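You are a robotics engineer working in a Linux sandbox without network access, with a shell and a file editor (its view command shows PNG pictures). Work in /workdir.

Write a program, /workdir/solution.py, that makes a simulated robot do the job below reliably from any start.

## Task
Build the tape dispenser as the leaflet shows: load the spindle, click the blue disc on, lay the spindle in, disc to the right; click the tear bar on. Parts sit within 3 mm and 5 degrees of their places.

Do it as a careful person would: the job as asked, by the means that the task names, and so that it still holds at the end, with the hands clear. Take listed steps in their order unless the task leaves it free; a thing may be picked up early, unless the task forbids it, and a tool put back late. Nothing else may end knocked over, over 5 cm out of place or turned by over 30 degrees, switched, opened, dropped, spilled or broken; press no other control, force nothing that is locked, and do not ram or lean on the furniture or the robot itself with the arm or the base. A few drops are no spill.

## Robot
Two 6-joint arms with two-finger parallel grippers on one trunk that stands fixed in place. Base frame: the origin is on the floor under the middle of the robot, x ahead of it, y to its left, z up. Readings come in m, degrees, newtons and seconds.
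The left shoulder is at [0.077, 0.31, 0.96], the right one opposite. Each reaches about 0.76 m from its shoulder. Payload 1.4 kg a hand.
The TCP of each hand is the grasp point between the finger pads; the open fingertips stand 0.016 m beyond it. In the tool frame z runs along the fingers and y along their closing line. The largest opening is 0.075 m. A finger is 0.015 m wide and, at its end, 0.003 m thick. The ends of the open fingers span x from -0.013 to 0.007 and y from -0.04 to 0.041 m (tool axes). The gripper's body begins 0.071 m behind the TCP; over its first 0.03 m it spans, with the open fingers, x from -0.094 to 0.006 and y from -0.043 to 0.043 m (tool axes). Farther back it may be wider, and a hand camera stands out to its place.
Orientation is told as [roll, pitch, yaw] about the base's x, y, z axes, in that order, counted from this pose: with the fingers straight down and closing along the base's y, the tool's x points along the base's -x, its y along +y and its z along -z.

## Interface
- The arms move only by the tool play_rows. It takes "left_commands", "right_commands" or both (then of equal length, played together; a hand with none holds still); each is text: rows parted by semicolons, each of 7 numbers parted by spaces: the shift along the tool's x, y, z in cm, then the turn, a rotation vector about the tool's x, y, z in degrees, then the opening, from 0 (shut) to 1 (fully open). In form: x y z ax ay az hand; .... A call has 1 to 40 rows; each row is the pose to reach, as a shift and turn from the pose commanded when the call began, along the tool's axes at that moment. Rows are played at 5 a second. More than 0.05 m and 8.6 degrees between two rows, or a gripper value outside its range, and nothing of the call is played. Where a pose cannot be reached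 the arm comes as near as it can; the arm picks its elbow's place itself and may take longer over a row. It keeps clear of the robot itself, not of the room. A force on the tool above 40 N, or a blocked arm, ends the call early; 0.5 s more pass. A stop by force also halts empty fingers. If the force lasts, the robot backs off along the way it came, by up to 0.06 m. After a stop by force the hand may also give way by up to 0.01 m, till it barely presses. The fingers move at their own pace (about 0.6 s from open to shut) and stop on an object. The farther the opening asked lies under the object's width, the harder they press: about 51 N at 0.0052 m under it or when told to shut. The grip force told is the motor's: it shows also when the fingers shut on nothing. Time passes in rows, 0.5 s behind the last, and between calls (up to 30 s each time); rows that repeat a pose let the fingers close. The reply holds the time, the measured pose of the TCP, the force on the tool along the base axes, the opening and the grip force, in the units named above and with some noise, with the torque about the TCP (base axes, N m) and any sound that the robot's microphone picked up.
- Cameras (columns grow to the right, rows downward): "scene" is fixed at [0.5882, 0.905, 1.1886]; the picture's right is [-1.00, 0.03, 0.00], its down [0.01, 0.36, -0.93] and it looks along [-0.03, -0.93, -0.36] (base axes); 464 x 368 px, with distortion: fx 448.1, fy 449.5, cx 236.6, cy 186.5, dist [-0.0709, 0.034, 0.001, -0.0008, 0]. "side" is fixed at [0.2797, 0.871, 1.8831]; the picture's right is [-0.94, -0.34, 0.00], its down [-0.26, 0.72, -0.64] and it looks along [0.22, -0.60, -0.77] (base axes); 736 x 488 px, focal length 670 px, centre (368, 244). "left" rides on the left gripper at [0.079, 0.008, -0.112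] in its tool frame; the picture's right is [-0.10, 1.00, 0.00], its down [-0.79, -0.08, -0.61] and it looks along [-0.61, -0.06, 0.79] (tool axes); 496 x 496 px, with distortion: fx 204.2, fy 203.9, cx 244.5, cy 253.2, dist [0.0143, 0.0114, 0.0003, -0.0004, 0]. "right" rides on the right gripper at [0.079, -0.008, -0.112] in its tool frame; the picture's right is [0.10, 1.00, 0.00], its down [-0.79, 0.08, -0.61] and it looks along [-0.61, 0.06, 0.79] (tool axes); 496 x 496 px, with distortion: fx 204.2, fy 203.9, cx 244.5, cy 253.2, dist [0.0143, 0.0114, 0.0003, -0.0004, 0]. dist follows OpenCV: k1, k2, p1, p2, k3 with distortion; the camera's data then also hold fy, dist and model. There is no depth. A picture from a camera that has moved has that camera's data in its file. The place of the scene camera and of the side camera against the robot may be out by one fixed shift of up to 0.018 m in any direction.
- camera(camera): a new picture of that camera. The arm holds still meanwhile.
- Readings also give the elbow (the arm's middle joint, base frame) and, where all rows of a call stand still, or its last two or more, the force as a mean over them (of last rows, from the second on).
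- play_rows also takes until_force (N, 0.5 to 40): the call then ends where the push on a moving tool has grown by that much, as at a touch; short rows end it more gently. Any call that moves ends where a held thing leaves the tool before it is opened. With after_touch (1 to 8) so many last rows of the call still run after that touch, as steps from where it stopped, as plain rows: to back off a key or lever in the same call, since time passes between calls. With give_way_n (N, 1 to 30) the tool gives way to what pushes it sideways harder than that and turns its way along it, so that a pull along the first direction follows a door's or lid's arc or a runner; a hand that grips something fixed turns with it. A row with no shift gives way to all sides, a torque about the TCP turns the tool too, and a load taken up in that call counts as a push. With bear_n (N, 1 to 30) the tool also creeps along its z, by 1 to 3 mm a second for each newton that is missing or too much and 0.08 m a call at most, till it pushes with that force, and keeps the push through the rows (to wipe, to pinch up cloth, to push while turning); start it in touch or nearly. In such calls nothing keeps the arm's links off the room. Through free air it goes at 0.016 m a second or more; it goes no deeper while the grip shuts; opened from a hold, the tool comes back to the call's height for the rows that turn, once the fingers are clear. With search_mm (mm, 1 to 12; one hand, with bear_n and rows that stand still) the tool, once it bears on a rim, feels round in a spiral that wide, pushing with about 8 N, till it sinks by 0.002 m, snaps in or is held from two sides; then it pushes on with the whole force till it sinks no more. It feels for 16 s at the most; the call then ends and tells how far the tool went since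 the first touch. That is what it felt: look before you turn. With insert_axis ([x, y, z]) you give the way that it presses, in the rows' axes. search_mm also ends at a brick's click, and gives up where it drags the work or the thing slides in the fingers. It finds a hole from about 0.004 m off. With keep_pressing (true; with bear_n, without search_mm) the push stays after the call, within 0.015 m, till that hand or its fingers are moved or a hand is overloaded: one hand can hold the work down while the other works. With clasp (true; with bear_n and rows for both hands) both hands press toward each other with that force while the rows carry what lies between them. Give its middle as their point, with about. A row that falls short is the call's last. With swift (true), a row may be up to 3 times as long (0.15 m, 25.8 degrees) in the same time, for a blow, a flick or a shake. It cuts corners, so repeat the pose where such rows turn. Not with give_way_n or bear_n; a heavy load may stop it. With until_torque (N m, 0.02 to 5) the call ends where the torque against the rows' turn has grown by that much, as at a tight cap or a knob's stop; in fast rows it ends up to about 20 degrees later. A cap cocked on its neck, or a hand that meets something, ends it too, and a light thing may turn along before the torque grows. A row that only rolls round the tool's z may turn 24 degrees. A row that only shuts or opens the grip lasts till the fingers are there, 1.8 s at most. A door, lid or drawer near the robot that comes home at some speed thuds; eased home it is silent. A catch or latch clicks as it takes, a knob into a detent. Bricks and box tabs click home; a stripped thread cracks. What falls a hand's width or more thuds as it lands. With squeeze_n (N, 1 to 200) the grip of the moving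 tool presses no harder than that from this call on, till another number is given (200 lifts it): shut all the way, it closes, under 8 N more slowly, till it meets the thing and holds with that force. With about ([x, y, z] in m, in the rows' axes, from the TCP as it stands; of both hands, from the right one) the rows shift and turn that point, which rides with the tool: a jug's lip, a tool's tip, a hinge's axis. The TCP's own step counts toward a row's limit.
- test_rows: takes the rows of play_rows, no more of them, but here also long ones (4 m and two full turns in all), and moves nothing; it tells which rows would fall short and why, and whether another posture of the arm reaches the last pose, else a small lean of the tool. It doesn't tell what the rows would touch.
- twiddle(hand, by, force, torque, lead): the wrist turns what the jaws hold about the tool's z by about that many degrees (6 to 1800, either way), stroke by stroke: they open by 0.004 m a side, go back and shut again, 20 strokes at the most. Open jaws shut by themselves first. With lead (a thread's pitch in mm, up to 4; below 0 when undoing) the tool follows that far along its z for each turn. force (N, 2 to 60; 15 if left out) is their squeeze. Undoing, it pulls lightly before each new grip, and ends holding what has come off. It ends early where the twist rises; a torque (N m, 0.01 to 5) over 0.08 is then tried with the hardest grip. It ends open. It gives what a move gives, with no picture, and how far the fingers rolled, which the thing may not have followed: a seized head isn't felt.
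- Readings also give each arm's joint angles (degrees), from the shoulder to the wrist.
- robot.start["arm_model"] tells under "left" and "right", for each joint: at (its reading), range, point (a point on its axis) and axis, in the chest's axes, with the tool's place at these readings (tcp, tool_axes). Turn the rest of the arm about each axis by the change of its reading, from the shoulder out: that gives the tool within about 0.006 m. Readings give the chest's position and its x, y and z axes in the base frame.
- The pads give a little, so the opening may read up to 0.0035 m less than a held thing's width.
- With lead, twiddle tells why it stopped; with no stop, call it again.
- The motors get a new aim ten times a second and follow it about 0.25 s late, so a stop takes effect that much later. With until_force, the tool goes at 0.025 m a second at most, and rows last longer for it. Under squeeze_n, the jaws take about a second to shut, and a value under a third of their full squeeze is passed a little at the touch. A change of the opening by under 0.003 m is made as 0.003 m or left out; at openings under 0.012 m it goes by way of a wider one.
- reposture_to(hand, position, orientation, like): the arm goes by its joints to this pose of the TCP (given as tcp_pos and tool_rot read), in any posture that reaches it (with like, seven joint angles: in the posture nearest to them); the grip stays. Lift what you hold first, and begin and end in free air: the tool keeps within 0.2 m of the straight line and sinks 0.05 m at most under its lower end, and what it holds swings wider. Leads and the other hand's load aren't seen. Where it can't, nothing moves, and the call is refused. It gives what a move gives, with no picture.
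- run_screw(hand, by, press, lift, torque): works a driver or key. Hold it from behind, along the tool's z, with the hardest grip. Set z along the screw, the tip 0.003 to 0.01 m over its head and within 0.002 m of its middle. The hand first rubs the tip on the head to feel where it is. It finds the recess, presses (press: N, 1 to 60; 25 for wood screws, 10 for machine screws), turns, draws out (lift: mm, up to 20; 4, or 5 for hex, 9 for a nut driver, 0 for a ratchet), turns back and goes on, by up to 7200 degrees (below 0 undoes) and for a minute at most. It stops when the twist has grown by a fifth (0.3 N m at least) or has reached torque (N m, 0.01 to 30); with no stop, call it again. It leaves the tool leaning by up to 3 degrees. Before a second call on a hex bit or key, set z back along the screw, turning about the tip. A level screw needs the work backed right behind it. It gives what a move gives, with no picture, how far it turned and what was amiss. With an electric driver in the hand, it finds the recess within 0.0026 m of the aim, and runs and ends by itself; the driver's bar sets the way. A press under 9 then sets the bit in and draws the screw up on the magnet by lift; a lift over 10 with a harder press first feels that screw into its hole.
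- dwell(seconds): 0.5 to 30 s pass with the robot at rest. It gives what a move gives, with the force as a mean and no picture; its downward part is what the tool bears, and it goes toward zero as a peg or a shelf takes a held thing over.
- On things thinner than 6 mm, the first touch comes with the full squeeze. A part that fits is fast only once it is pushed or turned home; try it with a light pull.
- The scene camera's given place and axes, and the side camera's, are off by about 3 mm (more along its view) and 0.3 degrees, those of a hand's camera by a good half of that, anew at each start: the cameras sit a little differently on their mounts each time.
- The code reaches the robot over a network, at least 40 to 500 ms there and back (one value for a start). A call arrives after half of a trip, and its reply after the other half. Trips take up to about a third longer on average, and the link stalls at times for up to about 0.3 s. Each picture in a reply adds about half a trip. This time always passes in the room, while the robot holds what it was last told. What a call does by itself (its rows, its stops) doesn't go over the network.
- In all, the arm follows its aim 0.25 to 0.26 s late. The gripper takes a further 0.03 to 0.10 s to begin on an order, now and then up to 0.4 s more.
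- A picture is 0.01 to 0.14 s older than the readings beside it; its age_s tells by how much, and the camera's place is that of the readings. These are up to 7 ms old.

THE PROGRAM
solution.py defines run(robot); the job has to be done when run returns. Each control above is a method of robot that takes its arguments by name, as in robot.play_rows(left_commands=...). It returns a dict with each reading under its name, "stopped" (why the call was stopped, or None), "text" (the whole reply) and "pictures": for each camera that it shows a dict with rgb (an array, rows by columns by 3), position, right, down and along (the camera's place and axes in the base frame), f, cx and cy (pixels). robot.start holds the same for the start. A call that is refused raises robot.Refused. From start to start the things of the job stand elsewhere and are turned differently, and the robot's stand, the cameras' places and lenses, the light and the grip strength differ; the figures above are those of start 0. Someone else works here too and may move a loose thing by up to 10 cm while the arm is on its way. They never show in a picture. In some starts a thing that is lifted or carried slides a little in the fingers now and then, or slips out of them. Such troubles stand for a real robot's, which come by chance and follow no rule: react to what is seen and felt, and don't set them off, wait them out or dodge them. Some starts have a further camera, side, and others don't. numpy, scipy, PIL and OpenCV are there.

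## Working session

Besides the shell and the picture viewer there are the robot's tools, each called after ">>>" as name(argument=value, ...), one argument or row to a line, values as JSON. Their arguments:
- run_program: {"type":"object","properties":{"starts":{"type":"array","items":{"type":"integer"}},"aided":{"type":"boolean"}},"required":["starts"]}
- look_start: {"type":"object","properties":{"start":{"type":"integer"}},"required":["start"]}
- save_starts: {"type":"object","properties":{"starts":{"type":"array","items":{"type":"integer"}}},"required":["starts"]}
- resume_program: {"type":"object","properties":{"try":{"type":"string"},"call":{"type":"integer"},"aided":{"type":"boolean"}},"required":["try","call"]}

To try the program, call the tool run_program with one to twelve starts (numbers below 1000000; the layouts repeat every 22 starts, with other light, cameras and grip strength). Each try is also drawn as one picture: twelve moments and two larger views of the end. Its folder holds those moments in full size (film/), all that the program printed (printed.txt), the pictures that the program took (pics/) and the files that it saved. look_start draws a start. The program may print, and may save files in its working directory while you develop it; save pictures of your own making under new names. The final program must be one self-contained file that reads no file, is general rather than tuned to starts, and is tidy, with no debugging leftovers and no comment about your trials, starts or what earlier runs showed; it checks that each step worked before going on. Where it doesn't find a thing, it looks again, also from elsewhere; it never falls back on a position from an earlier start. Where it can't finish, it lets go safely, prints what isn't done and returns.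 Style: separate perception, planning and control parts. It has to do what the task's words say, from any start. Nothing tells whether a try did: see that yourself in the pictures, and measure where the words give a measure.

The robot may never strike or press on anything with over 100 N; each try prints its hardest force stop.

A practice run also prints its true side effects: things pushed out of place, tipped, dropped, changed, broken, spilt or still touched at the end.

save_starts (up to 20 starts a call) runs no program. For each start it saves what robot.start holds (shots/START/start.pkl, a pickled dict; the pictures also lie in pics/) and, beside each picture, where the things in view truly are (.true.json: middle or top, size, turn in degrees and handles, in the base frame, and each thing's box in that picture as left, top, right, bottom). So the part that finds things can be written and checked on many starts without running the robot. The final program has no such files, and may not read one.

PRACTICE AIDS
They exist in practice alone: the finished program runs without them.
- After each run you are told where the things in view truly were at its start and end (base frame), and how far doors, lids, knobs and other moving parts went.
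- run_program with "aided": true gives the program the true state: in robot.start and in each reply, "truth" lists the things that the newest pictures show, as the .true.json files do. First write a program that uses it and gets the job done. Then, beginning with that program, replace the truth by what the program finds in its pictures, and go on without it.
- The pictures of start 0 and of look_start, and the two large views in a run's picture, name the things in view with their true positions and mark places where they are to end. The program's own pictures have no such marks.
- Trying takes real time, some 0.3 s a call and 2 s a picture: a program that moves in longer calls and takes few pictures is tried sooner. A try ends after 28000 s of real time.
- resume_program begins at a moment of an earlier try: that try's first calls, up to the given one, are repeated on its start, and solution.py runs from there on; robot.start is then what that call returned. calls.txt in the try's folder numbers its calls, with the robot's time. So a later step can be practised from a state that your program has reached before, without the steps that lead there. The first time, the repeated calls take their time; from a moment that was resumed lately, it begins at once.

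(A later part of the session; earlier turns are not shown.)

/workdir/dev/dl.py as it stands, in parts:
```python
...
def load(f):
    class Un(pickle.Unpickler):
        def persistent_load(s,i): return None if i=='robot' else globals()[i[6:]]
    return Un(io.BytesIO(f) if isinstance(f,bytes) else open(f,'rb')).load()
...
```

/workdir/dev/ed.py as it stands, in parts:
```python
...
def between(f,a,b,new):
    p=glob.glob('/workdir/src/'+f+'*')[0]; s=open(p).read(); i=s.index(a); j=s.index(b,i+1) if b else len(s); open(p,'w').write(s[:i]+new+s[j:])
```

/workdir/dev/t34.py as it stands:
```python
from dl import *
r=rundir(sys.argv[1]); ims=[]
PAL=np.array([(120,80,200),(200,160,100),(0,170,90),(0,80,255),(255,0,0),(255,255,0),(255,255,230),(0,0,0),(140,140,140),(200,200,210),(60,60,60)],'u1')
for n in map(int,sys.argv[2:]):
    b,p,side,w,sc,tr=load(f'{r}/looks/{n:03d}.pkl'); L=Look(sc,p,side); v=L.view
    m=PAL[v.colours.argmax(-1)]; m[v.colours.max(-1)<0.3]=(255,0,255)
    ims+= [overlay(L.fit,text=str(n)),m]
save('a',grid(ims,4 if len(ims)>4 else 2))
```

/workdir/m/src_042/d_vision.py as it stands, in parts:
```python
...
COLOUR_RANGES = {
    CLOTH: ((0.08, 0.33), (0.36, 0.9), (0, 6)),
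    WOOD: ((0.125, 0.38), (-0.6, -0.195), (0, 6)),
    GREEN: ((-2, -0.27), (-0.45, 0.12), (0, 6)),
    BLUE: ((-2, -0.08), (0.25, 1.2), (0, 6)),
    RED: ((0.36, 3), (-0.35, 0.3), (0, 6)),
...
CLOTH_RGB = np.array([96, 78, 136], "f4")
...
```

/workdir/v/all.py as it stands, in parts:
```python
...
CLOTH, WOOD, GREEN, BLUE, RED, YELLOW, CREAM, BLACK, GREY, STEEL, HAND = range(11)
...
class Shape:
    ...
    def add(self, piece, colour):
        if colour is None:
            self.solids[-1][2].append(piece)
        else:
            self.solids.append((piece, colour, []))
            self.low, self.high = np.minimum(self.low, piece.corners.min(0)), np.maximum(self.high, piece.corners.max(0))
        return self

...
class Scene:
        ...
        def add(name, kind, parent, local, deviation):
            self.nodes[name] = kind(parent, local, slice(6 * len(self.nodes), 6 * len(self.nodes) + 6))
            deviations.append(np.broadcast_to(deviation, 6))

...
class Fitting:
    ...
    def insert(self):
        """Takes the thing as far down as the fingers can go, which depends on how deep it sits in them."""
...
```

```bash
cd /workdir; cat src/a_geometry.py | head -60; ls runs/050_start1018 runs/050_start1018/looks | head -60; ls shots | wc -l
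```

```text
"""Builds the tape dispenser with two arms and their hand cameras.

Geometry    poses, solid shapes, the parts, the hand and the arm
Perception  one filter over all parts and the arms' errors, fed by edges in the pictures
Planning    grips, resting places and collision-free paths
Control     arm moves, picking, fitting, and the job's steps with their checks
"""
from collections import Counter, deque, namedtuple
from contextlib import contextmanager, suppress
from functools import lru_cache
from itertools import product

import cv2
import numpy as np
from scipy.spatial import ConvexHull, KDTree
from scipy.spatial.transform import Rotation

# ======================================================================================
# Geometry
# ======================================================================================

MM = 1e-3
DEG = np.pi / 180
X, Y, Z = np.eye(3)
ZERO = np.zeros(3)
SIDES = ("left", "right")
SIGN = {"left": 1, "right": -1}
DOWN = np.diag([-1.0, 1.0, -1.0])


def unit(v):
    return v / np.linalg.norm(v, axis=-1, keepdims=True)


def rotation(vector):
    return Rotation.from_rotvec(np.reshape(vector, (-1, 3))).as_matrix().reshape(np.shape(vector) + (3,))


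def pose(R=np.eye(3), p=(0, 0, 0)):
    """A 4 x 4 pose, or a stack of them."""
    R, p = np.asarray(R, float), np.asarray(p, float)
    T = np.zeros(np.broadcast_shapes(R.shape[:-2], p.shape[:-1]) + (4, 4))
    T[..., :3, :3], T[..., :3, 3], T[..., 3, 3] = R, p, 1
    return T


def shift(x=0.0, y=0.0, z=0.0):
    return pose(p=np.stack(np.broadcast_arrays(x, y, z), -1))


def turn(axis, degrees):
    return pose(rotation(np.multiply.outer(np.asarray(degrees) * DEG, axis)))


def inverse(T):
    R = np.swapaxes(T[..., :3, :3], -1, -2)
    return pose(R, -(R @ T[..., :3, 3:])[..., 0])


def apply(T, points):
runs/050_start1018:
calls.txt
ck_026.pkl
ck_031.pkl
ck_054.pkl
ck_077.pkl
ck_100.pkl
ck_123.pkl
ck_146.pkl
ck_169.pkl
dev.txt
film
film.png
looks
pics
printed.txt
solution.py

runs/050_start1018/looks:
005.opt
005.pkl
008.opt
008.pkl
011.opt
011.pkl
014.opt
014.pkl
017.opt
017.pkl
020.opt
020.pkl
023.opt
023.pkl
026.opt
026.pkl
028.opt
028.pkl
031.opt
031.pkl
033.opt
033.pkl
036.opt
036.pkl
039.opt
039.pkl
042.opt
042.pkl
045.opt
045.pkl
048.opt
048.pkl
051.opt
051.pkl
054.opt
054.pkl
056.opt
056.pkl
059.opt
059.pkl
062.opt
40
```

```bash
cd /workdir; cat dev/harness.py; cat dev/sb.sh dev/lg.sh dev/sum.sh
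```

```text
# ---- development harness ----
import pickle as _pickle, time as _time, traceback as _tb, os as _os, sys as _sys, io as _io
np.set_printoptions(precision=1, suppress=True, linewidth=200)
_U = np.array([1000] * 3 + [1 / DEG] * 3)
_LOG = open('dev.txt', 'w')
def say(*a): print(*a, file=_LOG, flush=True)
class Recorder:
    def __init__(s, robot, first=0):
        s._r = robot; s.start = robot.start; s.Refused = robot.Refused; s.n = first; s.truth = {}; s.last = None
    def __getattr__(s, name):
        f = getattr(s._r, name)
        def call(**kw):
            s.n += 1
            try: rep = f(**kw)
            except s.Refused as e:
                say(s.n, name, 'REFUSED', e); raise
            s.last = rep
            if name == 'camera': s.truth = rep.get('truth') or {}
            else:
                extra = {k: v for k, v in rep.items() if not k.startswith(('left', 'right', 'chest', 'text', 'truth', 'pictures', 'time_s', 'stops so far', 'stopped ')) and v}
                if extra: say('   !', s.n, str(extra).split(' (the readings')[0])
            return rep
        return call
_CLASSES = {}
class _P(_pickle.Pickler):
    def persistent_id(s, o):
        if isinstance(o, Recorder): return 'robot'
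        if isinstance(o, type) and globals().get(o.__name__) is o and o.__module__ == Scene.__module__: return 'class ' + o.__name__
    def reducer_override(s, o):
        if not isinstance(o, (type, Recorder)) and globals().get(type(o).__name__) is type(o) and type(o).__module__ == Scene.__module__:
            if isinstance(o, tuple): return type(o), tuple(o)
            import copyreg; return copyreg._reconstructor, (type(o), object, None), dict(vars(o))
        return NotImplemented
def dump(o, name):
    with open(name, 'wb') as f: _P(f).dump(o)
def load(name, robot=None):
    class Un(_pickle.Unpickler):
        def persistent_load(s, i): return robot if i == 'robot' else globals()[i[6:]]
    return Un(open(name, 'rb')).load()
def checkpoint(H, tag, **more):
    dump((H, more), 'ck_%03d.pkl' % H.robot.n); say('CHECKPOINT', H.robot.n, tag)
_look = Hands.look
def _dev_look(self, arm, *wanted, **kw):
    _os.makedirs('looks', exist_ok=True); before = _io.BytesIO(); _P(before).dump(self.scene); t = _time.time()
    L = _look(self, arm, *wanted, **kw); n = self.robot.n
    dump((before.getvalue(), self.robot.last['pictures'][arm.side], arm.side, wanted, self.scene, self.robot.truth), 'looks/%03d.pkl' % n); dump(kw, 'looks/%03d.opt' % n)
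    sup = {m: L.fit.support(self.scene.riders(m)) for m in (*wanted, *self.held(arm)[:1]) if m in self.scene.found} if len(wanted) < 4 else {}
    say('%3d look %s %.1fs' % (n, arm.side[0], _time.time() - t), ' '.join('%s %d/%.2f' % (m, len(v), v.mean() if len(v) else 0) for m, v in sup.items()), 'MISSED %s' % L.missed if L.missed else '',
        *[truth_of(self, m) for m in (self.held(arm) or wanted)[:1]])
    return L
Hands.look = _dev_look
_move = Arm.move
def _dev_move(self, corners, *a, **k):
    try: return _move(self, corners, *a, **k)
    finally:
        say('%3d move %s' % (self.robot.n, self.side[0]), 'at', self.pose[:3, 3] * 1000, 'miss', self.miss(self.scene.hand_at(self.side, corners[-1])) * _U, 'F', self.force, 'w %.1f' % (self.width * 1000))
Arm.move = _dev_move
def off(H, name, parent, goal):
    sc = H.scene; T = sc.relative(name, parent); G = sc.pose(parent)
    d = twist_of(inverse(goal) @ T); R = goal[:3, :3]; sd = np.sqrt(np.diag(sc.uncertainty(name, parent)))
    return 'off %s sd %s' % (np.r_[R @ d[:3], R @ d[3:]] * _U, sd * _U)
def true(H, word): return [(t['centre'], t['yaw'], t['tilt']) for t in (H.robot.truth['things'] if isinstance(H.robot.truth, dict) and H.robot.truth else H.robot.truth) if t['name'] == word]
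def resume(robot, run, n):
    import glob
    robot = Recorder(robot, n); H, more = load(glob.glob('/workdir/runs/%s*/ck_%03d.pkl' % (run, n))[0], robot); return H, more
def brief(rep): return ' / '.join(l for l in rep['text'].split('\n') if not l.startswith(('left', 'right', 'chest', 'truth')))[:600]
def inspect(H, arm, name, point, views, at=(0.40, 0.0, 0.97)):
    """Holds a point of the thing in front of the other hand's camera. views: (azimuth, elevation, range) of the camera."""
    sc = H.scene; other = H.arms[SIDES[arm.side == 'left']]; at = np.array(at)
    T = pose(p=at - apply(sc.pose(name), np.array(point) * MM)) @ arm.pose; H.travel(arm, sc.angles_for(arm.side, T))
    own = apply(arm.pose, hand_spheres(arm.width)[:, :3]); rad = hand_spheres(arm.width)[:, 3]
    own = np.r_[own, apply(sc.pose(name), KINDS[name].outline)]; rad = np.r_[rad, np.zeros(len(KINDS[name].outline))]
    S = hand_spheres(FULL_OPENING); other.synchronise()
    for az, el, r in views:
        d = rotation(az * SIGN[other.side] * DEG * Z) @ np.array([np.cos(el * DEG), 0, np.sin(el * DEG)]); best = (-9, None)
        for spin, off_axis in product(range(0, 360, 15), (20, 30, 38)):
            cam = pose(frame(-d, Z, (2, 1)), at + r * d) @ turn(Z, spin) @ turn(X, -off_axis); tool = cam @ inverse(sc.mounts[other.side])
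            q = sc.angles_for(other.side, tool); P = apply(tool, S[:, :3])
            gap = (np.linalg.norm(P[:, None] - own, axis=2) - rad - S[:, 3:]).min()
            score = min(other.kinematics.margin(q) / 15, gap / 0.04, min(H.planner.gaps(other.side, q[None], FULL_OPENING).values()) / 0.03)
            if score > best[0]: best = score, q, tool
        say('inspect', az, el, r, best[0])
        if best[0] > 0.4:
            other.glide([sc.angles_for(other.side, pose(p=0.08 * d) @ best[2])]); other.glide([best[1]]); H.look(other); other.glide([sc.angles_for(other.side, pose(p=0.08 * d) @ best[2])])
    H.station(other, H.PARK)

_go = Fitting.go; _flook = Fitting.look
def _fit_say(f, tag):
    d = twist_of(f.scene.relative(f.name, f.seat.parent) @ inverse(f.goal)); say('%3d   %s' % (f.arm.robot.n, tag), 'off', f.offset() * 1000, 'rot', d[3:] / DEG, 'F', f.arm.force)
def _dev_go(f, height, *a, **k):
    Arm.move = _move
    try: _go(f, height, *a, **k)
    finally: Arm.move = _dev_move; _fit_say(f, 'go %.1f' % (height * 1000))
def _dev_flook(f):
    _flook(f); _fit_say(f, 'seen')
Fitting.go = _dev_go; Fitting.look = _dev_flook
_QUIET = [True]
def _dev_move(self, corners, *a, **k):
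    try: return _move(self, corners, *a, **k)
    finally:
        if not _QUIET[0]: say('%3d move %s' % (self.robot.n, self.side[0]), 'at', self.pose[:3, 3] * 1000, 'miss', self.miss(self.scene.hand_at(self.side, corners[-1])) * _U, 'F', self.force, 'w %.1f' % (self.width * 1000))
Arm.move = _dev_move
_PEEK = [False]; _WORD = {'first plate': 'side plate', 'second plate': 'side plate', 'spindle': 'tape spindle', 'red roll': 'red tape roll', 'yellow roll': 'yellow tape roll', 'spacer': 'spacer ring', 'disc': 'blue end disc', 'tear bar': 'tear bar'}

def truth_of(H, name):
    sc = H.scene; tr = H.robot.truth; tr = tr['things'] if isinstance(tr, dict) and tr else tr
    if name not in _WORD or name not in sc.found: return ''
    T = sc.pose(name); mid = apply(T, np.array([0, 0, 0.0075]) if name == 'tear bar' else KINDS[name].shape.middle)
    t = min((t for t in tr if t['name'] == _WORD[name]), key=lambda t: np.linalg.norm(t['centre'] - mid), default=None)
    return '' if t is None else 'true-est %s low %.0f tilt %s/%.0f' % ((t['centre'] - mid) * 1000, t['foot_top_z'][0] * 1000, t['tilt'], angle_between(T[:3, 2], Z))


_advance = Job.advance
def _dev_advance(J, step):
    J.attempts[step] -= 1; checkpoint(J.hands, 'STEP %s #%d t=%.0fs' % (step, J.attempts[step], _time.time() - _T0), job=J); J.attempts[step] += 1
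    _advance(J, step)
Job.advance = _dev_advance; _T0 = _time.time()
_plan = Job.plan
def _dev_plan(J, step):
    name, hold, place = r = _plan(J, step)
    say('PLAN', name, hold.side, 'cost %.1f' % hold.cost, hold.side and 'pitch %.0f w %.0f' % (angle_between(hold.grip.tool[:3, 2], -Z), hold.grip.width * 1000), '' if place is SEATS[step] or place is None else 'via %s %s' % (place.parent, place.local[:3, 3] * 1000))
    return r
Job.plan = _dev_plan
_inspect = Hands.inspect
def _dev_inspect(H, arm, name, seat, goal, height):
    _l = H.look
    def look(*a, **k):
        del H.look
        r = _l(*a, **k); o, d, _ = misfit(H.scene, name, seat); say('INSPECT', name, o * 1000, '%.0f' % d, *(['sp %.0f' % (misfit(H.scene, 'spindle', SEATS['socket'])[0][2] * 1000)] if seat.parent == 'spindle' else [])); return r
    H.look = look
    try: _inspect(H, arm, name, seat, goal, height)
    finally: vars(H).pop('look', None)
Hands.inspect = _dev_inspect
_recover = Hands.recover
def _dev_recover(H): say('SETBACK', _sys.exc_info()[1]); _recover(H)
Hands.recover = _dev_recover
_press = Arm.press
def _dev_press(arm, tool):
    _QUIET[0] = False
    try: _press(arm, tool)
    finally: _QUIET[0] = True
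Arm.press = _dev_press
def resume_job(robot, run, n):
    H, more = resume(robot, run, n); J = more['job']; _survey = H.survey
    J.build()
    if not J.undone(): J.attempt(H.survey, ("base", "spindle", "tear bar", *PLATES), 2); J.build()
    for arm in 2 * list(H.arms.values()): J.attempt(J.clear, arm)
    print('undone', J.undone())
_note = Scene.note_slip
def _dev_note(sc, name, side, *a):
    if a:
        tool = sc.relative(side, name); d = twist_of(inverse(sc.anchors[side]) @ sc.relative(name, side + ' camera'))
        say('CROSS', d * _U)
    return _note(sc, name, side, *a)
Scene.note_slip = _dev_note
#!/bin/bash
# sb.sh RUN : setbacks and notable slips per start
for R in /workdir/runs/$1*; do echo "== ${R##*/} $(tail -1 $R/printed.txt | cut -c1-60) $(grep END $R/dev.txt)"; grep -E 'CHECKPOINT|SETBACK|CROSS|REFUSED' $R/dev.txt | sed -e 's/CHECKPOINT /#/; s/STEP //; s/ t=[0-9]*s//; s/  */ /g; s/\[ /[/; s/ (the readings.*//; s/; the commanded.*//' | awk '/^#/{c=$0; next} /^CROSS/{x=$2; sub(/\[/,"",x); if (x*x+$4*$4>4) print "   " c " " $0; next} {print "   " c " " $0}' | cut -c1-130; done
#!/bin/bash
# lg.sh RUN from to : compact log lines between call numbers
awk -v a=$2 -v b=$3 '{n=$1; if($1=="CHECKPOINT"||$1=="!")n=$2; if(n+0>0)c=n+0; if(c>=a&&c<=b)print}' /workdir/runs/$1*/dev.txt | sed -E 's/(second|first) plate//; s/tear bar//; s/ look [rl] [0-9.]*s//; s/ +/ /g; s/\[ /[/g; s/true-est/te/' | cut -c1-${4:-110}
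#!/bin/bash
for R in /workdir/runs/$1*; do echo "== $R"; grep -v '^Setback' $R/printed.txt | tail -8 | cut -c1-100; grep -E 'CHECKPOINT|PLAN|SETBACK|CROSS|INSPECT|  ! |END|REFUSED' $R/dev.txt | sed -e 's/CHECKPOINT /#/; s/STEP //; s/ sd \[.*//; s/INSPECT /I /; s/  */ /g; s/ t=[0-9]*s//; s/PLAN //; s/cost //; s/pitch /p/; s/ w /w/; s/ (the readings.*//; s/; the commanded.*//; s/\[ /[/' | awk '/^#/{printf "\n"} {printf "%s | ", $0}' | cut -c1-${2:-260}; echo; done
```

```bash
cd /workdir/dev; export OMP_NUM_THREADS=1 OPENBLAS_NUM_THREADS=1; cat > t35.py <<'E'
from dl import *
import os
rows=[]
for r in sorted(glob.glob('/workdir/runs/04[12]_*')+glob.glob('/workdir/runs/050_*')+glob.glob('/workdir/runs/03[4-9]_*')):
    seen=set()
    for f in sorted(glob.glob(r+'/looks/*.pkl'))[:4]:
        b,p,side,w,sc,tr=load(f)
        if side in seen: continue
        seen.add(side)
        s=cv2.GaussianBlur(p['rgb'].astype('f4'),(0,0),0.7); l=np.log(s+6); a=l[...,0]-l[...,1]; bb=l[...,2]-l[...,1]
        m=(bb>0.2)&(a>-0.1)&(a<0.6)
        H,xe,ye=np.histogram2d(a[m],bb[m],bins=(np.arange(-.1,.6,.02),np.arange(.2,1.3,.02)))
        i,j=np.unravel_index(cv2.GaussianBlur(H,(0,0),1).argmax(),H.shape)
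        c=(abs(a-xe[i]-.01)<.08)&(abs(bb-ye[j]-.01)<.08)
        rows.append((os.path.basename(r),side[0],np.median(a[c]),np.median(bb[c]),np.median(s[c][:,1]),c.mean()))
A=np.array([x[2:] for x in rows]); print(len(A)); print(np.percentile(A,[0,2,10,50,90,98,100],axis=0))
for k in range(3):
    o=np.argsort(A[:,k]); print([ (rows[i][0],rows[i][1],round(float(A[i,0]),2),round(float(A[i,1]),2),int(A[i,2])) for i in np.r_[o[:3],o[-3:]]])
E
python t35.py; sed -n 1,400p ../src/e_finder.py
```

```text
102
[[ -0.02   0.48  55.1    0.14]
 [  0.13   0.49  57.14   0.14]
 [  0.16   0.5   63.57   0.19]
 [  0.2    0.54  79.21   0.25]
 [  0.23   0.58  93.39   0.3 ]
 [  0.24   0.61 109.42   0.31]
 [  0.25   0.68 111.58   0.31]]
[('050_start1018', 'r', -0.02, 0.68, 78), ('050_start1015', 'l', 0.11, 0.61, 85), ('034_start47', 'l', 0.13, 0.55, 72), ('042_start56', 'l', 0.24, 0.54, 77), ('041_start84', 'r', 0.25, 0.52, 99), ('050_start1017', 'l', 0.25, 0.49, 81)]
[('042_start49', 'l', 0.24, 0.48, 73), ('034_start45', 'l', 0.23, 0.49, 82), ('050_start1013', 'l', 0.19, 0.49, 67), ('050_start1015', 'l', 0.11, 0.61, 85), ('041_start83', 'r', 0.14, 0.62, 87), ('050_start1018', 'r', -0.02, 0.68, 78)]
[('034_start59', 'l', 0.21, 0.55, 55), ('042_start55', 'l', 0.19, 0.59, 55), ('042_start85', 'l', 0.24, 0.5, 57), ('034_start50', 'l', 0.19, 0.52, 109), ('041_start64', 'l', 0.17, 0.52, 111), ('041_start64', 'r', 0.2, 0.53, 111)]


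class Guesser:
    """Suggests poses on the table for one kind of thing from the colours in a picture."""

    def __init__(self, view, table, kind, fixture, others):
        self.view, self.table, self.kind, self.fixture = view, table, kind, fixture
        own = view.colours[..., kind.colours].max(-1)
        ground = view.colours[..., [CLOTH] if fixture else [CLOTH, WOOD, GREEN]].max(-1)
        # 1 for the kind's colour, -1 for what it would lie on, a little under 0 for other known things
        self.evidence = np.where(view.render(others) | view.beyond, -0.01, own - ground).astype("f4")

    def spots(self, count):
        """Where the kind's colour gathers in a patch of about its size."""
        view, kind, radius = self.view, self.kind, self.kind.shape.radius
        spots, spokes = table_grid(radius / 6).reshape(-1, 3), turn(Z, np.arange(0, 360, 22.5))[:, :3, 0]

        def share(mask, *radii):
            ring = np.concatenate([spokes * radius * r for r in radii]) + apply(kind.rests[0], kind.shape.middle)
            pixels = view.project(apply(self.table, spots[:, None] + ring))
            return (view.lookup(cv2.GaussianBlur(mask.astype("f4"), (0, 0), 1.5), pixels) * view.shows(pixels)).mean(1)

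        score = share(self.evidence > 0.3, 0.15, 0.35, 0.5, 0.65) * share(self.evidence < 0, 1.1, 1.3, 1.6) ** 4
        for _ in range(count):
            if score.max() > 0.01:
                yield (best := spots[score.argmax()])
                score[np.linalg.norm(spots - best, axis=1) < 1.2 * radius] = 0

    def match(self, T):
        """Slides the silhouette of the kind at pose T over the evidence. Gives the best score and its pose."""
        view, table, shape = self.view, self.table, self.kind.shape
        outline = view.project(apply(table @ T, self.kind.outline))
        low, high = np.maximum(outline.min(0), -100), np.minimum(outline.max(0), view.size + 100)
        if (high - low).min() < 3:
            return 0, T
        step = np.sqrt(np.prod(high - low)) / 32
        gap = int(2 / step)
        border, slide = gap + 3, 24
        counts = ((high - low) / step).astype(int) + 2 * (border + slide) + 2
        grid = np.stack(np.meshgrid(*map(np.arange, counts)), -1) * step + low - (border + slide) * step
        inner = grid[slide:-slide, slide:-slide]
        covered = view.cast([(shape, table @ T)], view.rays(inner.reshape(-1, 2)))[2] >= 0
        covered = covered.reshape(inner.shape[:2]).astype("f4")
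        surround = np.subtract(*(cv2.dilate(covered, np.ones((2 * width + 1,) * 2)) for width in (border, gap)))
        patch = cv2.remap(self.evidence, grid.astype("f4"), None, cv2.INTER_LINEAR)
        scores = cv2.matchTemplate(patch, covered, cv2.TM_CCORR) / (covered.sum() + 1)
        scores -= 0.8 * cv2.matchTemplate(np.maximum(patch + 0.3, 0), surround, cv2.TM_CCORR) / (surround.sum() + 1)
        offset = (np.array(np.unravel_index(scores.argmax(), scores.shape))[::-1] - slide) * step
        middle, eye = apply(T, shape.middle[None]), inverse(table)[:3, 3]
        ray = view.rays(view.project(apply(table, middle)) + offset)[0] @ table[:3, :3]
        return scores.max(), pose(p=eye + ray * (middle[0, 2] - eye[2]) / min(ray[2], -0.05) - middle[0]) @ T

    def poses(self, spot):
        """The resting poses near a spot whose silhouettes fit best."""
        kind, rated, best = self.kind, [], []
        for rest in kind.rests:
            span = 360 / len(kind.symmetry) if abs(rest[2, 2]) > 0.99 else 360
            turns = pose(p=spot + (not self.fixture) * BOARD_TOP * MM * Z) @ turn(Z, np.arange(0, span, 15)) @ rest
            rough = sorted(map(self.match, turns), key=lambda item: -item[0])
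            rated += [self.match(T) for _, T in rough[:12 if self.fixture else 4]]
        rated.sort(key=lambda item: -item[0])
        for score, T in rated:
            inside = all(low < x < high for x, (low, high) in zip(T[:2, 3], WORK_AREA))
            if inside and score > max(0.1, 0.6 * rated[0][0]) and not any(self.alike(T, other) for other in best):
                best.append(T)
        return best[:4]

    def alike(self, a, b):
        gap = twist_of(inverse(a) @ b @ self.kind.symmetry)
        near = np.linalg.norm(gap[:, :3], axis=1) < max(0.02, self.kind.shape.radius / 3)
        return (near & (np.linalg.norm(gap[:, 3:], axis=1) < 25 * DEG)).any()


class Look:
    """Brings the scene up to date with one picture: follows known things and finds missing or moved ones."""

    ENOUGH_POINTS, DOUBTFUL, ABSENT, MOVED_BY = 20, 0.33, 0.15, 0.14

    def __init__(self, scene, picture, side):
        scene.read_arm(side, camera_pose(picture) @ inverse(scene.mounts[side]))
        self.scene, self.view = scene, View(picture, side, scene)
        self.fit, self.seen, self.missed = Fit(scene, self.view), set(), set()
        self.fingers = scene.opening[side] > FULL_OPENING - MM

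    def update(self, wanted, options=()):
        """Afterwards, seen and missed hold the things that were and weren't where the scene has them.

        options: things that may have settled anew, each with the poses on its parent to choose from.
        """
        scene, fit = self.scene, self.fit
        needed = {link for name in (*wanted, *scene.riders(self.view.side)) for link in [name] + scene.ancestors(name)}
        if options:
            self.align([name for name in scene.known() if name not in scene.riders(options[0][0])])
        for option in options:
            self.choose(*option)
        start = fit.save()
        self.align(scene.known())
        doubtful = [name for name in scene.known() if (name in wanted or not scene.built_in(name)) and self.doubted(name)]
        if doubtful:
            fit.restore(start)
            self.align([name for name in scene.known() if name not in doubtful])
        for name in sorted(doubtful, key=lambda name: (len(scene.ancestors(name)), name not in FIXTURES)):
            if self.doubted(name) and not (self.follow(name) or self.trace(name) if name in needed else self.moved(name)):
                self.missed.add(name)
        for name in KINDS:
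            if name in wanted and name not in scene.found and (name not in PLATES or "plate board" in scene.found):
                self.relocate(name)
        if "tear bar" in set(wanted) & scene.found - self.missed and scene.nodes["tear bar"].parent == "table":
            self.find_blade()
        fit.drop(self.missed)
        fit.run([name for name in scene.known() if name not in self.missed], 2, self.fingers)
        fit.commit()
        self.map_cloth()
        counts = {name: len(edges.points) for name, edges in fit.matched.items()}
        self.seen = {name for name in scene.known() if name not in self.missed
                     and sum(counts.get(rider, 0) for rider in scene.riders(name)) >= self.ENOUGH_POINTS}
        return self

    def map_cloth(self):
        scene, view = self.scene, self.view
        points = apply(scene.relative("table", view.camera), scene.cells)
        pixels = view.project(points)
        in_sight = (points[..., 2] > 0.05) & view.shows(pixels, 4) & ~view.lookup(view.hidden, pixels)
        cloth = in_sight & (view.lookup(view.colours, pixels)[..., CLOTH] > 0.5)
        scene.cloth |= cloth
        scene.top |= np.logical_or.accumulate(cloth & (scene.cells[..., 0] < scene.pose(view.camera)[0, 3]), 1)

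    def align(self, names):
        def vague(name):
            T = self.scene.relative(name, self.view.camera)
            blur = np.sqrt(np.trace(self.scene.uncertainty(name, self.view.camera)[:3, :3])) / np.linalg.norm(T[:3, 3])
            return blur > 0.025 and self.view.shows(self.view.project(T[:3, 3]))

        self.fit.run(names, 0 if any(map(vague, names)) else 1, self.fingers)

    def doubted(self, name):
        support = self.fit.support(self.scene.riders(name))
        return len(support) >= self.ENOUGH_POINTS and support.mean() < self.DOUBTFUL

    def sure(self, name):
        """Grey and black things need more proof than coloured ones, since much else looks like them."""
        support = self.fit.support(self.scene.riders(name))
        needed = 0.5 if name in FIXTURES or KINDS[name].colours[0] in (BLACK, GREY, CREAM) else 0.38
        return len(support) >= self.ENOUGH_POINTS and support.sum() > needed * (len(support) + 5)

    def merit(self, name):
        return np.sum(self.fit.support(self.scene.riders(name), creases=True) - 0.3)

    def follow(self, name):
        """Tries whether the thing has only shifted a little."""
        scene, fit, before = self.scene, self.fit, self.fit.save()
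        for stage, size in ((1, 5), (0, 15)):
            if scene.nodes[name].parent in SIDES:
                scene.slide(name, size / 2, size)
            else:
                scene.unsettle(name, size, size)
            fit.run(scene.riders(name), stage)
            if self.sure(name):
                return True
            fit.restore(before)
        return False

    def trace(self, name):
        """Looks for a thing that isn't where it was: swung in the fingers, or put elsewhere."""
        scene, fit, before = self.scene, self.fit, self.fit.save()
        if scene.nodes[name].parent not in SIDES:
            return self.relocate(name)
        self.choose(name, turn(Y, np.arange(-60, 61, 15)) @ scene.nodes[name].local, spread(4, 5))
        if not (found := self.sure(name)):
            fit.restore(before)
        return found

    def moved(self, name):
        """Looks nearby for a thing that isn't needed now, but only if it is plainly gone."""
        scene, support = self.scene, self.fit.support(self.scene.riders(name))
        gone = len(support) >= self.ENOUGH_POINTS * (4 if name in FIXTURES else 1) and support.mean() < self.ABSENT
        return gone and scene.nodes[name].parent == "table" and self.relocate(name, scene.pose(name)[:2, 3])

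    def choose(self, name, poses, deviation, favour=1.0):
        """Tries the thing at each of these poses and keeps the one that fits best; the first may be favoured."""
        scene, fit, rated = self.scene, self.fit, []
        before = fit.save()
        for T in poses:
            fit.restore(before)
            fit.put(name, scene.nodes[name].parent, T, deviation)
            fit.run(scene.riders(name))
            rated.append((self.merit(name) * (1 if rated else favour), fit.save()))
        fit.restore(max(rated, key=lambda item: item[0])[1])

    def relocate(self, name, near=None):
        """Tries the thing wherever the colours suggest, or only near a spot, and keeps the best sure pose."""
        scene, fit, before, fixture = self.scene, self.fit, self.fit.save(), name in FIXTURES
        group = [name] + scene.riders(name)
        others = [body for other, body in fit.bodies().items() if other not in group and (fixture or other not in FIXTURES)]
        kind = REEL if name == "spindle" == scene.nodes["disc"].parent else KINDS[name]
        guesser = Guesser(self.view, scene.relative("table", self.view.camera), kind, fixture, others)
        fit.drop(group)
        fresh, best = fit.save(), (0, before)
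        for spot in guesser.spots(2 if fixture else 4):
            for T in guesser.poses(spot) if near is None or np.linalg.norm(spot[:2] - near) < self.MOVED_BY else ():
                fit.restore(fresh)
                fit.put(name, "table", T, slack(name, T, 20, 6))
                if name == "plate board":
                    self.fill_holder()
                fit.run(scene.riders(name), 0 if fixture else 1)
                if self.sure(name) and not (self.taken(name) or self.pale(name)) and (merit := self.merit(name)) > best[0]:
                    best = merit, fit.save()
        fit.restore(best[1])
        return best[1] is not before

    def taken(self, name):
        """Whether the thing would stand in the air, in the place of another, or in that of the leaflet."""
        scene, T = self.scene, self.scene.relative(name, "table")
        middle = apply(T, KINDS[name].shape.middle)
        rivals = [other for other in scene.known() if (other in FIXTURES) == (name in FIXTURES) and other not in scene.riders(name)]
        gaps = [np.linalg.norm(apply(scene.relative(other, "table"), KINDS[other].shape.middle) - middle) for other in rivals]
        afloat = abs(apply(T, KINDS[name].outline)[:, 2].min() - 0.012) > 0.035
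        return afloat or min(gaps, default=1) < 0.008 or middle[0] > scene.back() + 0.04

    def pale(self, name):
        """Whether a black thing would have no part that is as dark as the cloth."""
        view, cloth = self.view, self.view.colours[..., CLOTH] > 0.5
        if BLACK not in KINDS[name].colours or not cloth.any():
            return False
        light = view.rgb[view.render([self.fit.bodies()[name]], 2) & ~view.hidden, 1]
        return np.sum(light < 1.07 * np.median(view.rgb[cloth, 1])) <= len(light) / 4

    def fill_holder(self):
        for name, side in zip(PLATES, (1, -1)):
            if name not in self.scene.found:
                self.fit.put(name, "plate board", shift(HOLDER_X * MM, side * HOLDER_Y * MM, BOARD_TOP * MM), spread(0.5, 1))

    def teeth(self):
        """How strongly the picture ripples where the blade's teeth should be, less what a close view must show."""
        view, bodies, along = self.view, self.fit.bodies(), np.linspace(-30, 30, 90)
        points = apply(bodies["tear bar"][1], np.outer(along * MM, Y) + (BLADE_TOP - 1) * MM * Z)
        pixels = view.project(points)
        reach = view.cast(list(bodies.values()), view.rays(pixels))[0]
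        in_sight = np.mean((reach > np.linalg.norm(points, axis=1) - 3 * MM) & view.shows(pixels))
        span = pixels[-1] - pixels[0]
        lines = pixels + np.arange(-2, 3)[:, None, None] * unit(span[::-1] * (1, -1))
        light = np.log(cv2.remap(view.rgb, lines.astype("f4"), None, cv2.INTER_CUBIC).clip(0) + 6)
        wave = np.hanning(len(along)) * np.exp(2j * np.pi * along / TOOTH)
        ripple = np.abs(wave @ (light - light.mean(1, keepdims=True))).max() * 4 / len(along)
        return ripple - 0.04 * in_sight * (np.linalg.norm(span) > 55)

    def find_blade(self):
        """The bar's outline is nearly the same on each long side, so the blade has to tell how it lies."""
        scene, fit, name = self.scene, self.fit, "tear bar"
        if len(fit.support([name])) < self.ENOUGH_POINTS or self.teeth() > 0.04:
            return
        start, now = fit.save(), scene.nodes[name].local @ BAR_AXIS
        best, least = (self.teeth() + 0.015, start), max(fit.support([name]).mean() - 0.2, self.DOUBTFUL)
        level = pose(frame(now[:3, 1], Z, (1, 2)), now[:3, 3])
        for T in level @ turn(Y, [0, 90, -90]) @ inverse(BAR_AXIS):
            fit.restore(start)
            fit.put(name, "table", T, spread(4, (6, 2.5, 6)))
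            fit.run([name])
            if np.sum(fit.support([name]) - least) > 0 and (teeth := self.teeth()) > best[0]:
                best = teeth, fit.save()
        fit.restore(best[1])
```

```bash
cd /workdir; export OMP_NUM_THREADS=1 OPENBLAS_NUM_THREADS=1; cp -r src m/src_050; cat > /tmp/e.py <<'E'
import sys; sys.path.insert(0,"/workdir/dev"); from ed import *
between('d','def colour_maps(rgb):','    maps = np.stack([agreement','''def colour_features(image):
    logs = np.log(np.maximum(image, 0) + 6)
    return logs[..., 0] - logs[..., 1], logs[..., 2] - logs[..., 1], logs[..., 1]


def agreement(values, ranges):
    depth = np.min([np.minimum(v - low, high - v) for v, (low, high) in zip(values, ranges)], 0)
    return np.clip(depth / 0.04 + 0.5, 0, 1)


def balanced(image):
    """The picture without its colour cast, which may be anything from bluish to reddish. The cloth is the measure."""
    red, blue, _ = colour_features(image)
    cloth = (np.abs(red - 0.17) < 0.3) & (np.abs(blue + 0.7 * red - 0.68) < 0.15)
    for _ in range(2):
        if cloth.sum() > 2000:
            gain = CLOTH_RGB / np.median(image[cloth], 0)
            image = image * gain / gain[1]
        cloth = agreement(colour_features(image), COLOUR_RANGES[CLOTH]) > 0.5
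    return image


def colour_maps(rgb):
    """For each pixel and each colour, how well they agree (0 to 1)."""
    values = colour_features(balanced(cv2.GaussianBlur(rgb, (0, 0), 0.7)))
''')
E
cat dev/ed.py; python /tmp/e.py; sed -n 20,55p src/d_vision.py; cd dev; cat > t36.py <<'E'
from dl import *
import os
for r in sorted(glob.glob('/workdir/runs/050_*')):
    out={'left':[], 'right':[]}
    for f in sorted(glob.glob(r+'/looks/*.pkl'))[::2]:
        b,p,side,w,sc,tr=load(f)
        s=cv2.GaussianBlur(p['rgb'].astype('f4'),(0,0),0.7); B=balanced(s); g=B.mean((0,1))/s.mean((0,1))
        c=agreement(colour_features(B),COLOUR_RANGES[CLOTH])>.5
        out[side].append((np.log(g[0]),np.log(g[2]),c.sum()/1000,np.median(s[c][:,1])))
    print(os.path.basename(r),*[ '%s %s..%s'%(k[0],np.min(v,0),np.max(v,0)) for k,v in out.items()])
E
python t36.py | sed 's/  */ /g'; rm -f ../v/a.png; python t34.py 050_start1018 5 8
```

```text
import glob
def sub(f,a,b,n=1):
    p=glob.glob('/workdir/src/'+f+'*')[0]; s=open(p).read(); assert a in s,a; assert n==0 or s.count(a)==n,(s.count(a),a); open(p,'w').write(s.replace(a,b))
def between(f,a,b,new):
    p=glob.glob('/workdir/src/'+f+'*')[0]; s=open(p).read(); i=s.index(a); j=s.index(b,i+1) if b else len(s); open(p,'w').write(s[:i]+new+s[j:])


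def colour_features(image):
    logs = np.log(np.maximum(image, 0) + 6)
    return logs[..., 0] - logs[..., 1], logs[..., 2] - logs[..., 1], logs[..., 1]


def agreement(values, ranges):
    depth = np.min([np.minimum(v - low, high - v) for v, (low, high) in zip(values, ranges)], 0)
    return np.clip(depth / 0.04 + 0.5, 0, 1)


def balanced(image):
    """The picture without its colour cast, which may be anything from bluish to reddish. The cloth is the measure."""
    red, blue, _ = colour_features(image)
    cloth = (np.abs(red - 0.17) < 0.3) & (np.abs(blue + 0.7 * red - 0.68) < 0.15)
    for _ in range(2):
        if cloth.sum() > 2000:
            gain = CLOTH_RGB / np.median(image[cloth], 0)
            image = image * gain / gain[1]
        cloth = agreement(colour_features(image), COLOUR_RANGES[CLOTH]) > 0.5
    return image


def colour_maps(rgb):
    """For each pixel and each colour, how well they agree (0 to 1)."""
    values = colour_features(balanced(cv2.GaussianBlur(rgb, (0, 0), 0.7)))
    maps = np.stack([agreement(values, COLOUR_RANGES[colour]) for colour in range(HAND + 1)], -1).astype("f4")
    maps[..., RED] = np.maximum(maps[..., RED], agreement(values, RED_SHEEN))
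    maps[..., BLACK] = np.maximum(maps[..., BLACK], agreement(values, BLACK_SHADE))
    maps[..., CLOTH] *= 1 - maps[..., BLACK]
    return maps


class View:
    """An undistorted picture of a hand camera. Points and rays are in the camera's axes."""
050_start1012 l [-0.02 -0.02 45.64 58.94]..[-0.01 0.02 85.81 77.01] r [ 0. -0.1 26.77 56.77]..[ 0.02 -0.01 93.24 88.12]
050_start1013 l [-0.01 0. 28.23 59.14]..[ 0.01 0.06 106.91 79.76] r [-0.06 0.01 12.99 64.37]..[-0.02 0.15 77.64 86.05]
050_start1014 l [-0.04 -0.04 26.66 59.01]..[-0.01 0.01 78.36 75.18] r [-0.04 -0. 18.46 56.11]..[ 0.01 0.06 118.54 81.97]
050_start1015 l [ 0.09 -0.11 31.22 74.66]..[ 0.1 -0.06 95.66 95. ] r [ 0.04 -0.06 29.19 69.97]..[ 0.06 -0.03 81.87 91.45]
050_start1016 l [-0.01 -0.07 16.2 58.22]..[ 0.03 0.01 89.31 77.92] r [-0.03 -0.07 18.27 48.62]..[ 0. -0. 100.43 70.47]
050_start1017 l [-0.07 -0. 24.73 60.26]..[-0.04 0.05 97.54 88.13] r [-0.06 -0.02 42.23 60.79]..[-0.04 0.02 77.91 75.21]
050_start1018 l [-0.03 -0.02 30.14 61.89]..[-0.01 0.02 67.1 76.08] r [ 0.22 -0.17 45.81 70.41]..[ 0.23 -0.14 71.55 94.42]
050_start1019 l [-0. -0. 20.78 75.54]..[ 0.01 0.03 93.33 108.87] r [ 0. -0.02 28.91 82.09]..[ 0.03 0.03 92.53 109.24]
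050_start1020 l [-0.04 -0.03 11.31 58.7 ]..[-0.02 0.02 91.56 78.95] r [-0. -0.04 2.49 71.95]..[ 0.04 0.04 76.45 101.43]
050_start1021 l [-0.02 -0.05 33.15 65.16]..[-0. -0.01 95.36 82.41] r [-0.02 -0.06 18.39 55.73]..[ 0.01 0.01 83.94 82.37]
050_start1022 l [-0.03 -0.04 31.64 51.22]..[ 0.02 -0. 61.42 81.24] r [ 0.04 -0.1 30.02 52.69]..[ 0.08 -0.02 89.16 83.88]
```

View /workdir/v/a.png

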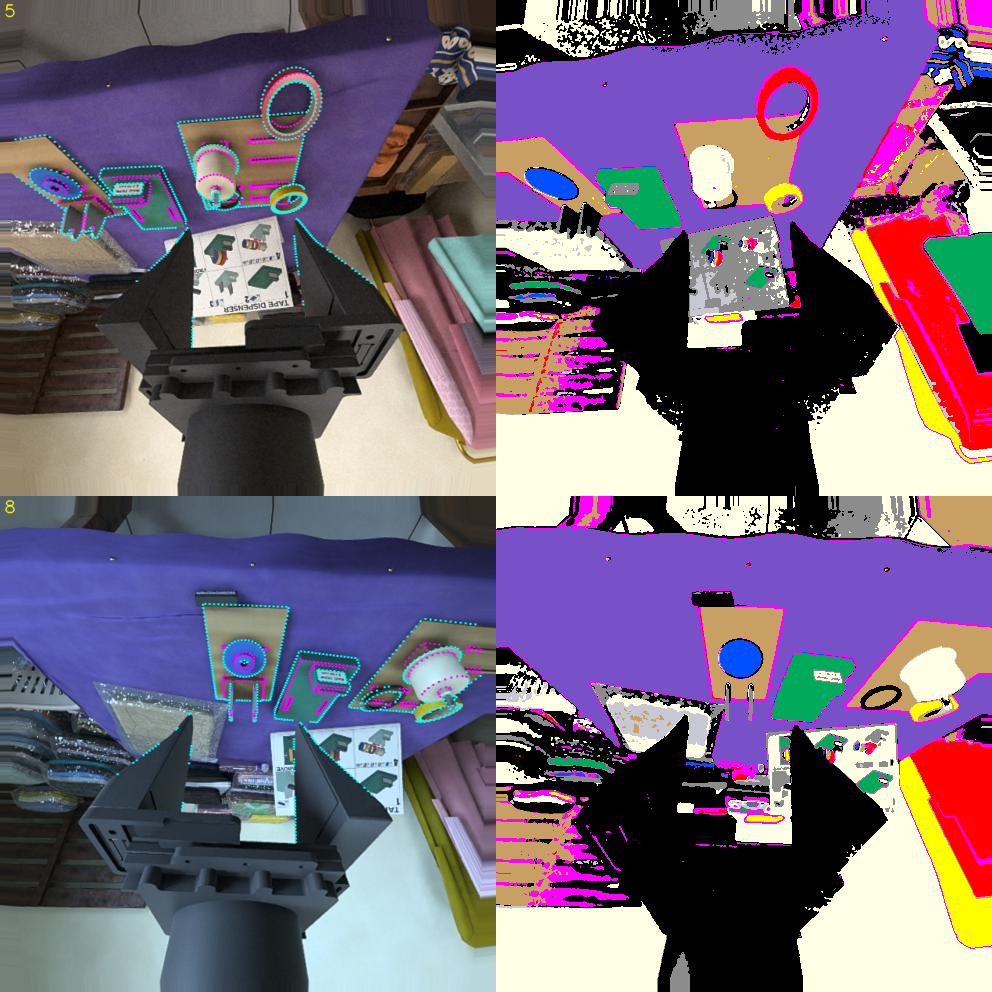

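```bash
cd /workdir/dev; export OMP_NUM_THREADS=1 OPENBLAS_NUM_THREADS=1; cat > t37.py <<'E'
from dl import *
import os
for r in sorted(glob.glob('/workdir/runs/050_*')):
    if '1018' in r: continue
    for f in sorted(glob.glob(r+'/looks/*.pkl')):
        b,p,side,w,sc,tr=load(f)
        s=cv2.GaussianBlur(p['rgb'].astype('f4'),(0,0),0.7); B=balanced(s); g=B.mean((0,1))/s.mean((0,1))
        c=agreement(colour_features(s),COLOUR_RANGES[CLOTH])>.5
        g0=CLOTH_RGB/np.median(s[c],0) if c.sum()>2000 else np.ones(3); g0=g0/g0[1]
        if np.abs(np.log(g/g0)).max()>0.02 or c.sum()<6000: print(r[-4:],f[-7:-4],side,np.log(g),np.log(g0),c.sum())
E
python t37.py | head -20; ./sb.sh 050_start1022; ./sum.sh 050_start1022 200 | head -30
```

```text
1013 152 right [-0.03  0.    0.15] [-0.04  0.    0.12] 11978
1013 155 right [-0.04  0.    0.13] [-0.05  0.    0.11] 12599
1020 292 right [ 0.04 -0.    0.04] [0.04 0.   0.04] 2436
== 050_start1022 Not done: stand a side plate in the right slot; put the red  END t=622s
   #53 left slot #0 SETBACK the right arm was halted: stopped in row 10 (right hand): the held thing left the tool
   #111 right slot #0 SETBACK the second plate has moved
   #117 right slot #1 CROSS [3.5 -0. -5.3 -0. -0.4 -0. ]
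   #117 right slot #1 SETBACK the right arm was halted: stopped in row 6 (right hand): the held thing left the tool
   #196 right slot #6 SETBACK the fingers didn't close on the second plate
== /workdir/runs/050_start1022
Not done: stand a side plate in the right slot; put the red roll on the spindle; put the spacer on t

#23 socket #0 | spindle left 0.1 p10w12  | I spindle [-0.3 -0.3 10.5] 0 | 
#53 left slot #0 | second plate right 1.2 p30w8  |  ! 68 {'stopped': 'stopped in row 10 (right hand): the held thing left the tool | SETBACK the right arm was halted: stopped in row 10 (right hand): t
#69 left slot #1 | 
#72 left slot #2 | first plate right 2.1 p30w8  | CROSS [0.2 -0.2 -1. -0.2 -0. 0.1] | I first plate [-0.2 -0.2 -0.7] 1 | 
#111 right slot #0 | second plate right 1.2 p30w8  | SETBACK the second plate has moved | 
#117 right slot #1 | second plate right 1.3 p10w8  | CROSS [3.5 -0. -5.3 -0. -0.4 -0. ] |  ! 155 {'stopped': 'stopped in row 6 (right hand): the held thing left the tool | SETBACK the right arm was ha
#158 right slot #2 | 
#163 right slot #3 | I second plate [0.8 0.5 19.4] 9 | 
#172 right slot #4 | I second plate [0.8 0.7 20.1] 9 | 
#184 right slot #5 | I second plate [0.9 0.7 25.7] 10 | 
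#196 right slot #6 | second plate left 3.1 p35w8  | SETBACK the fingers didn't close on the second plate | END | 
```

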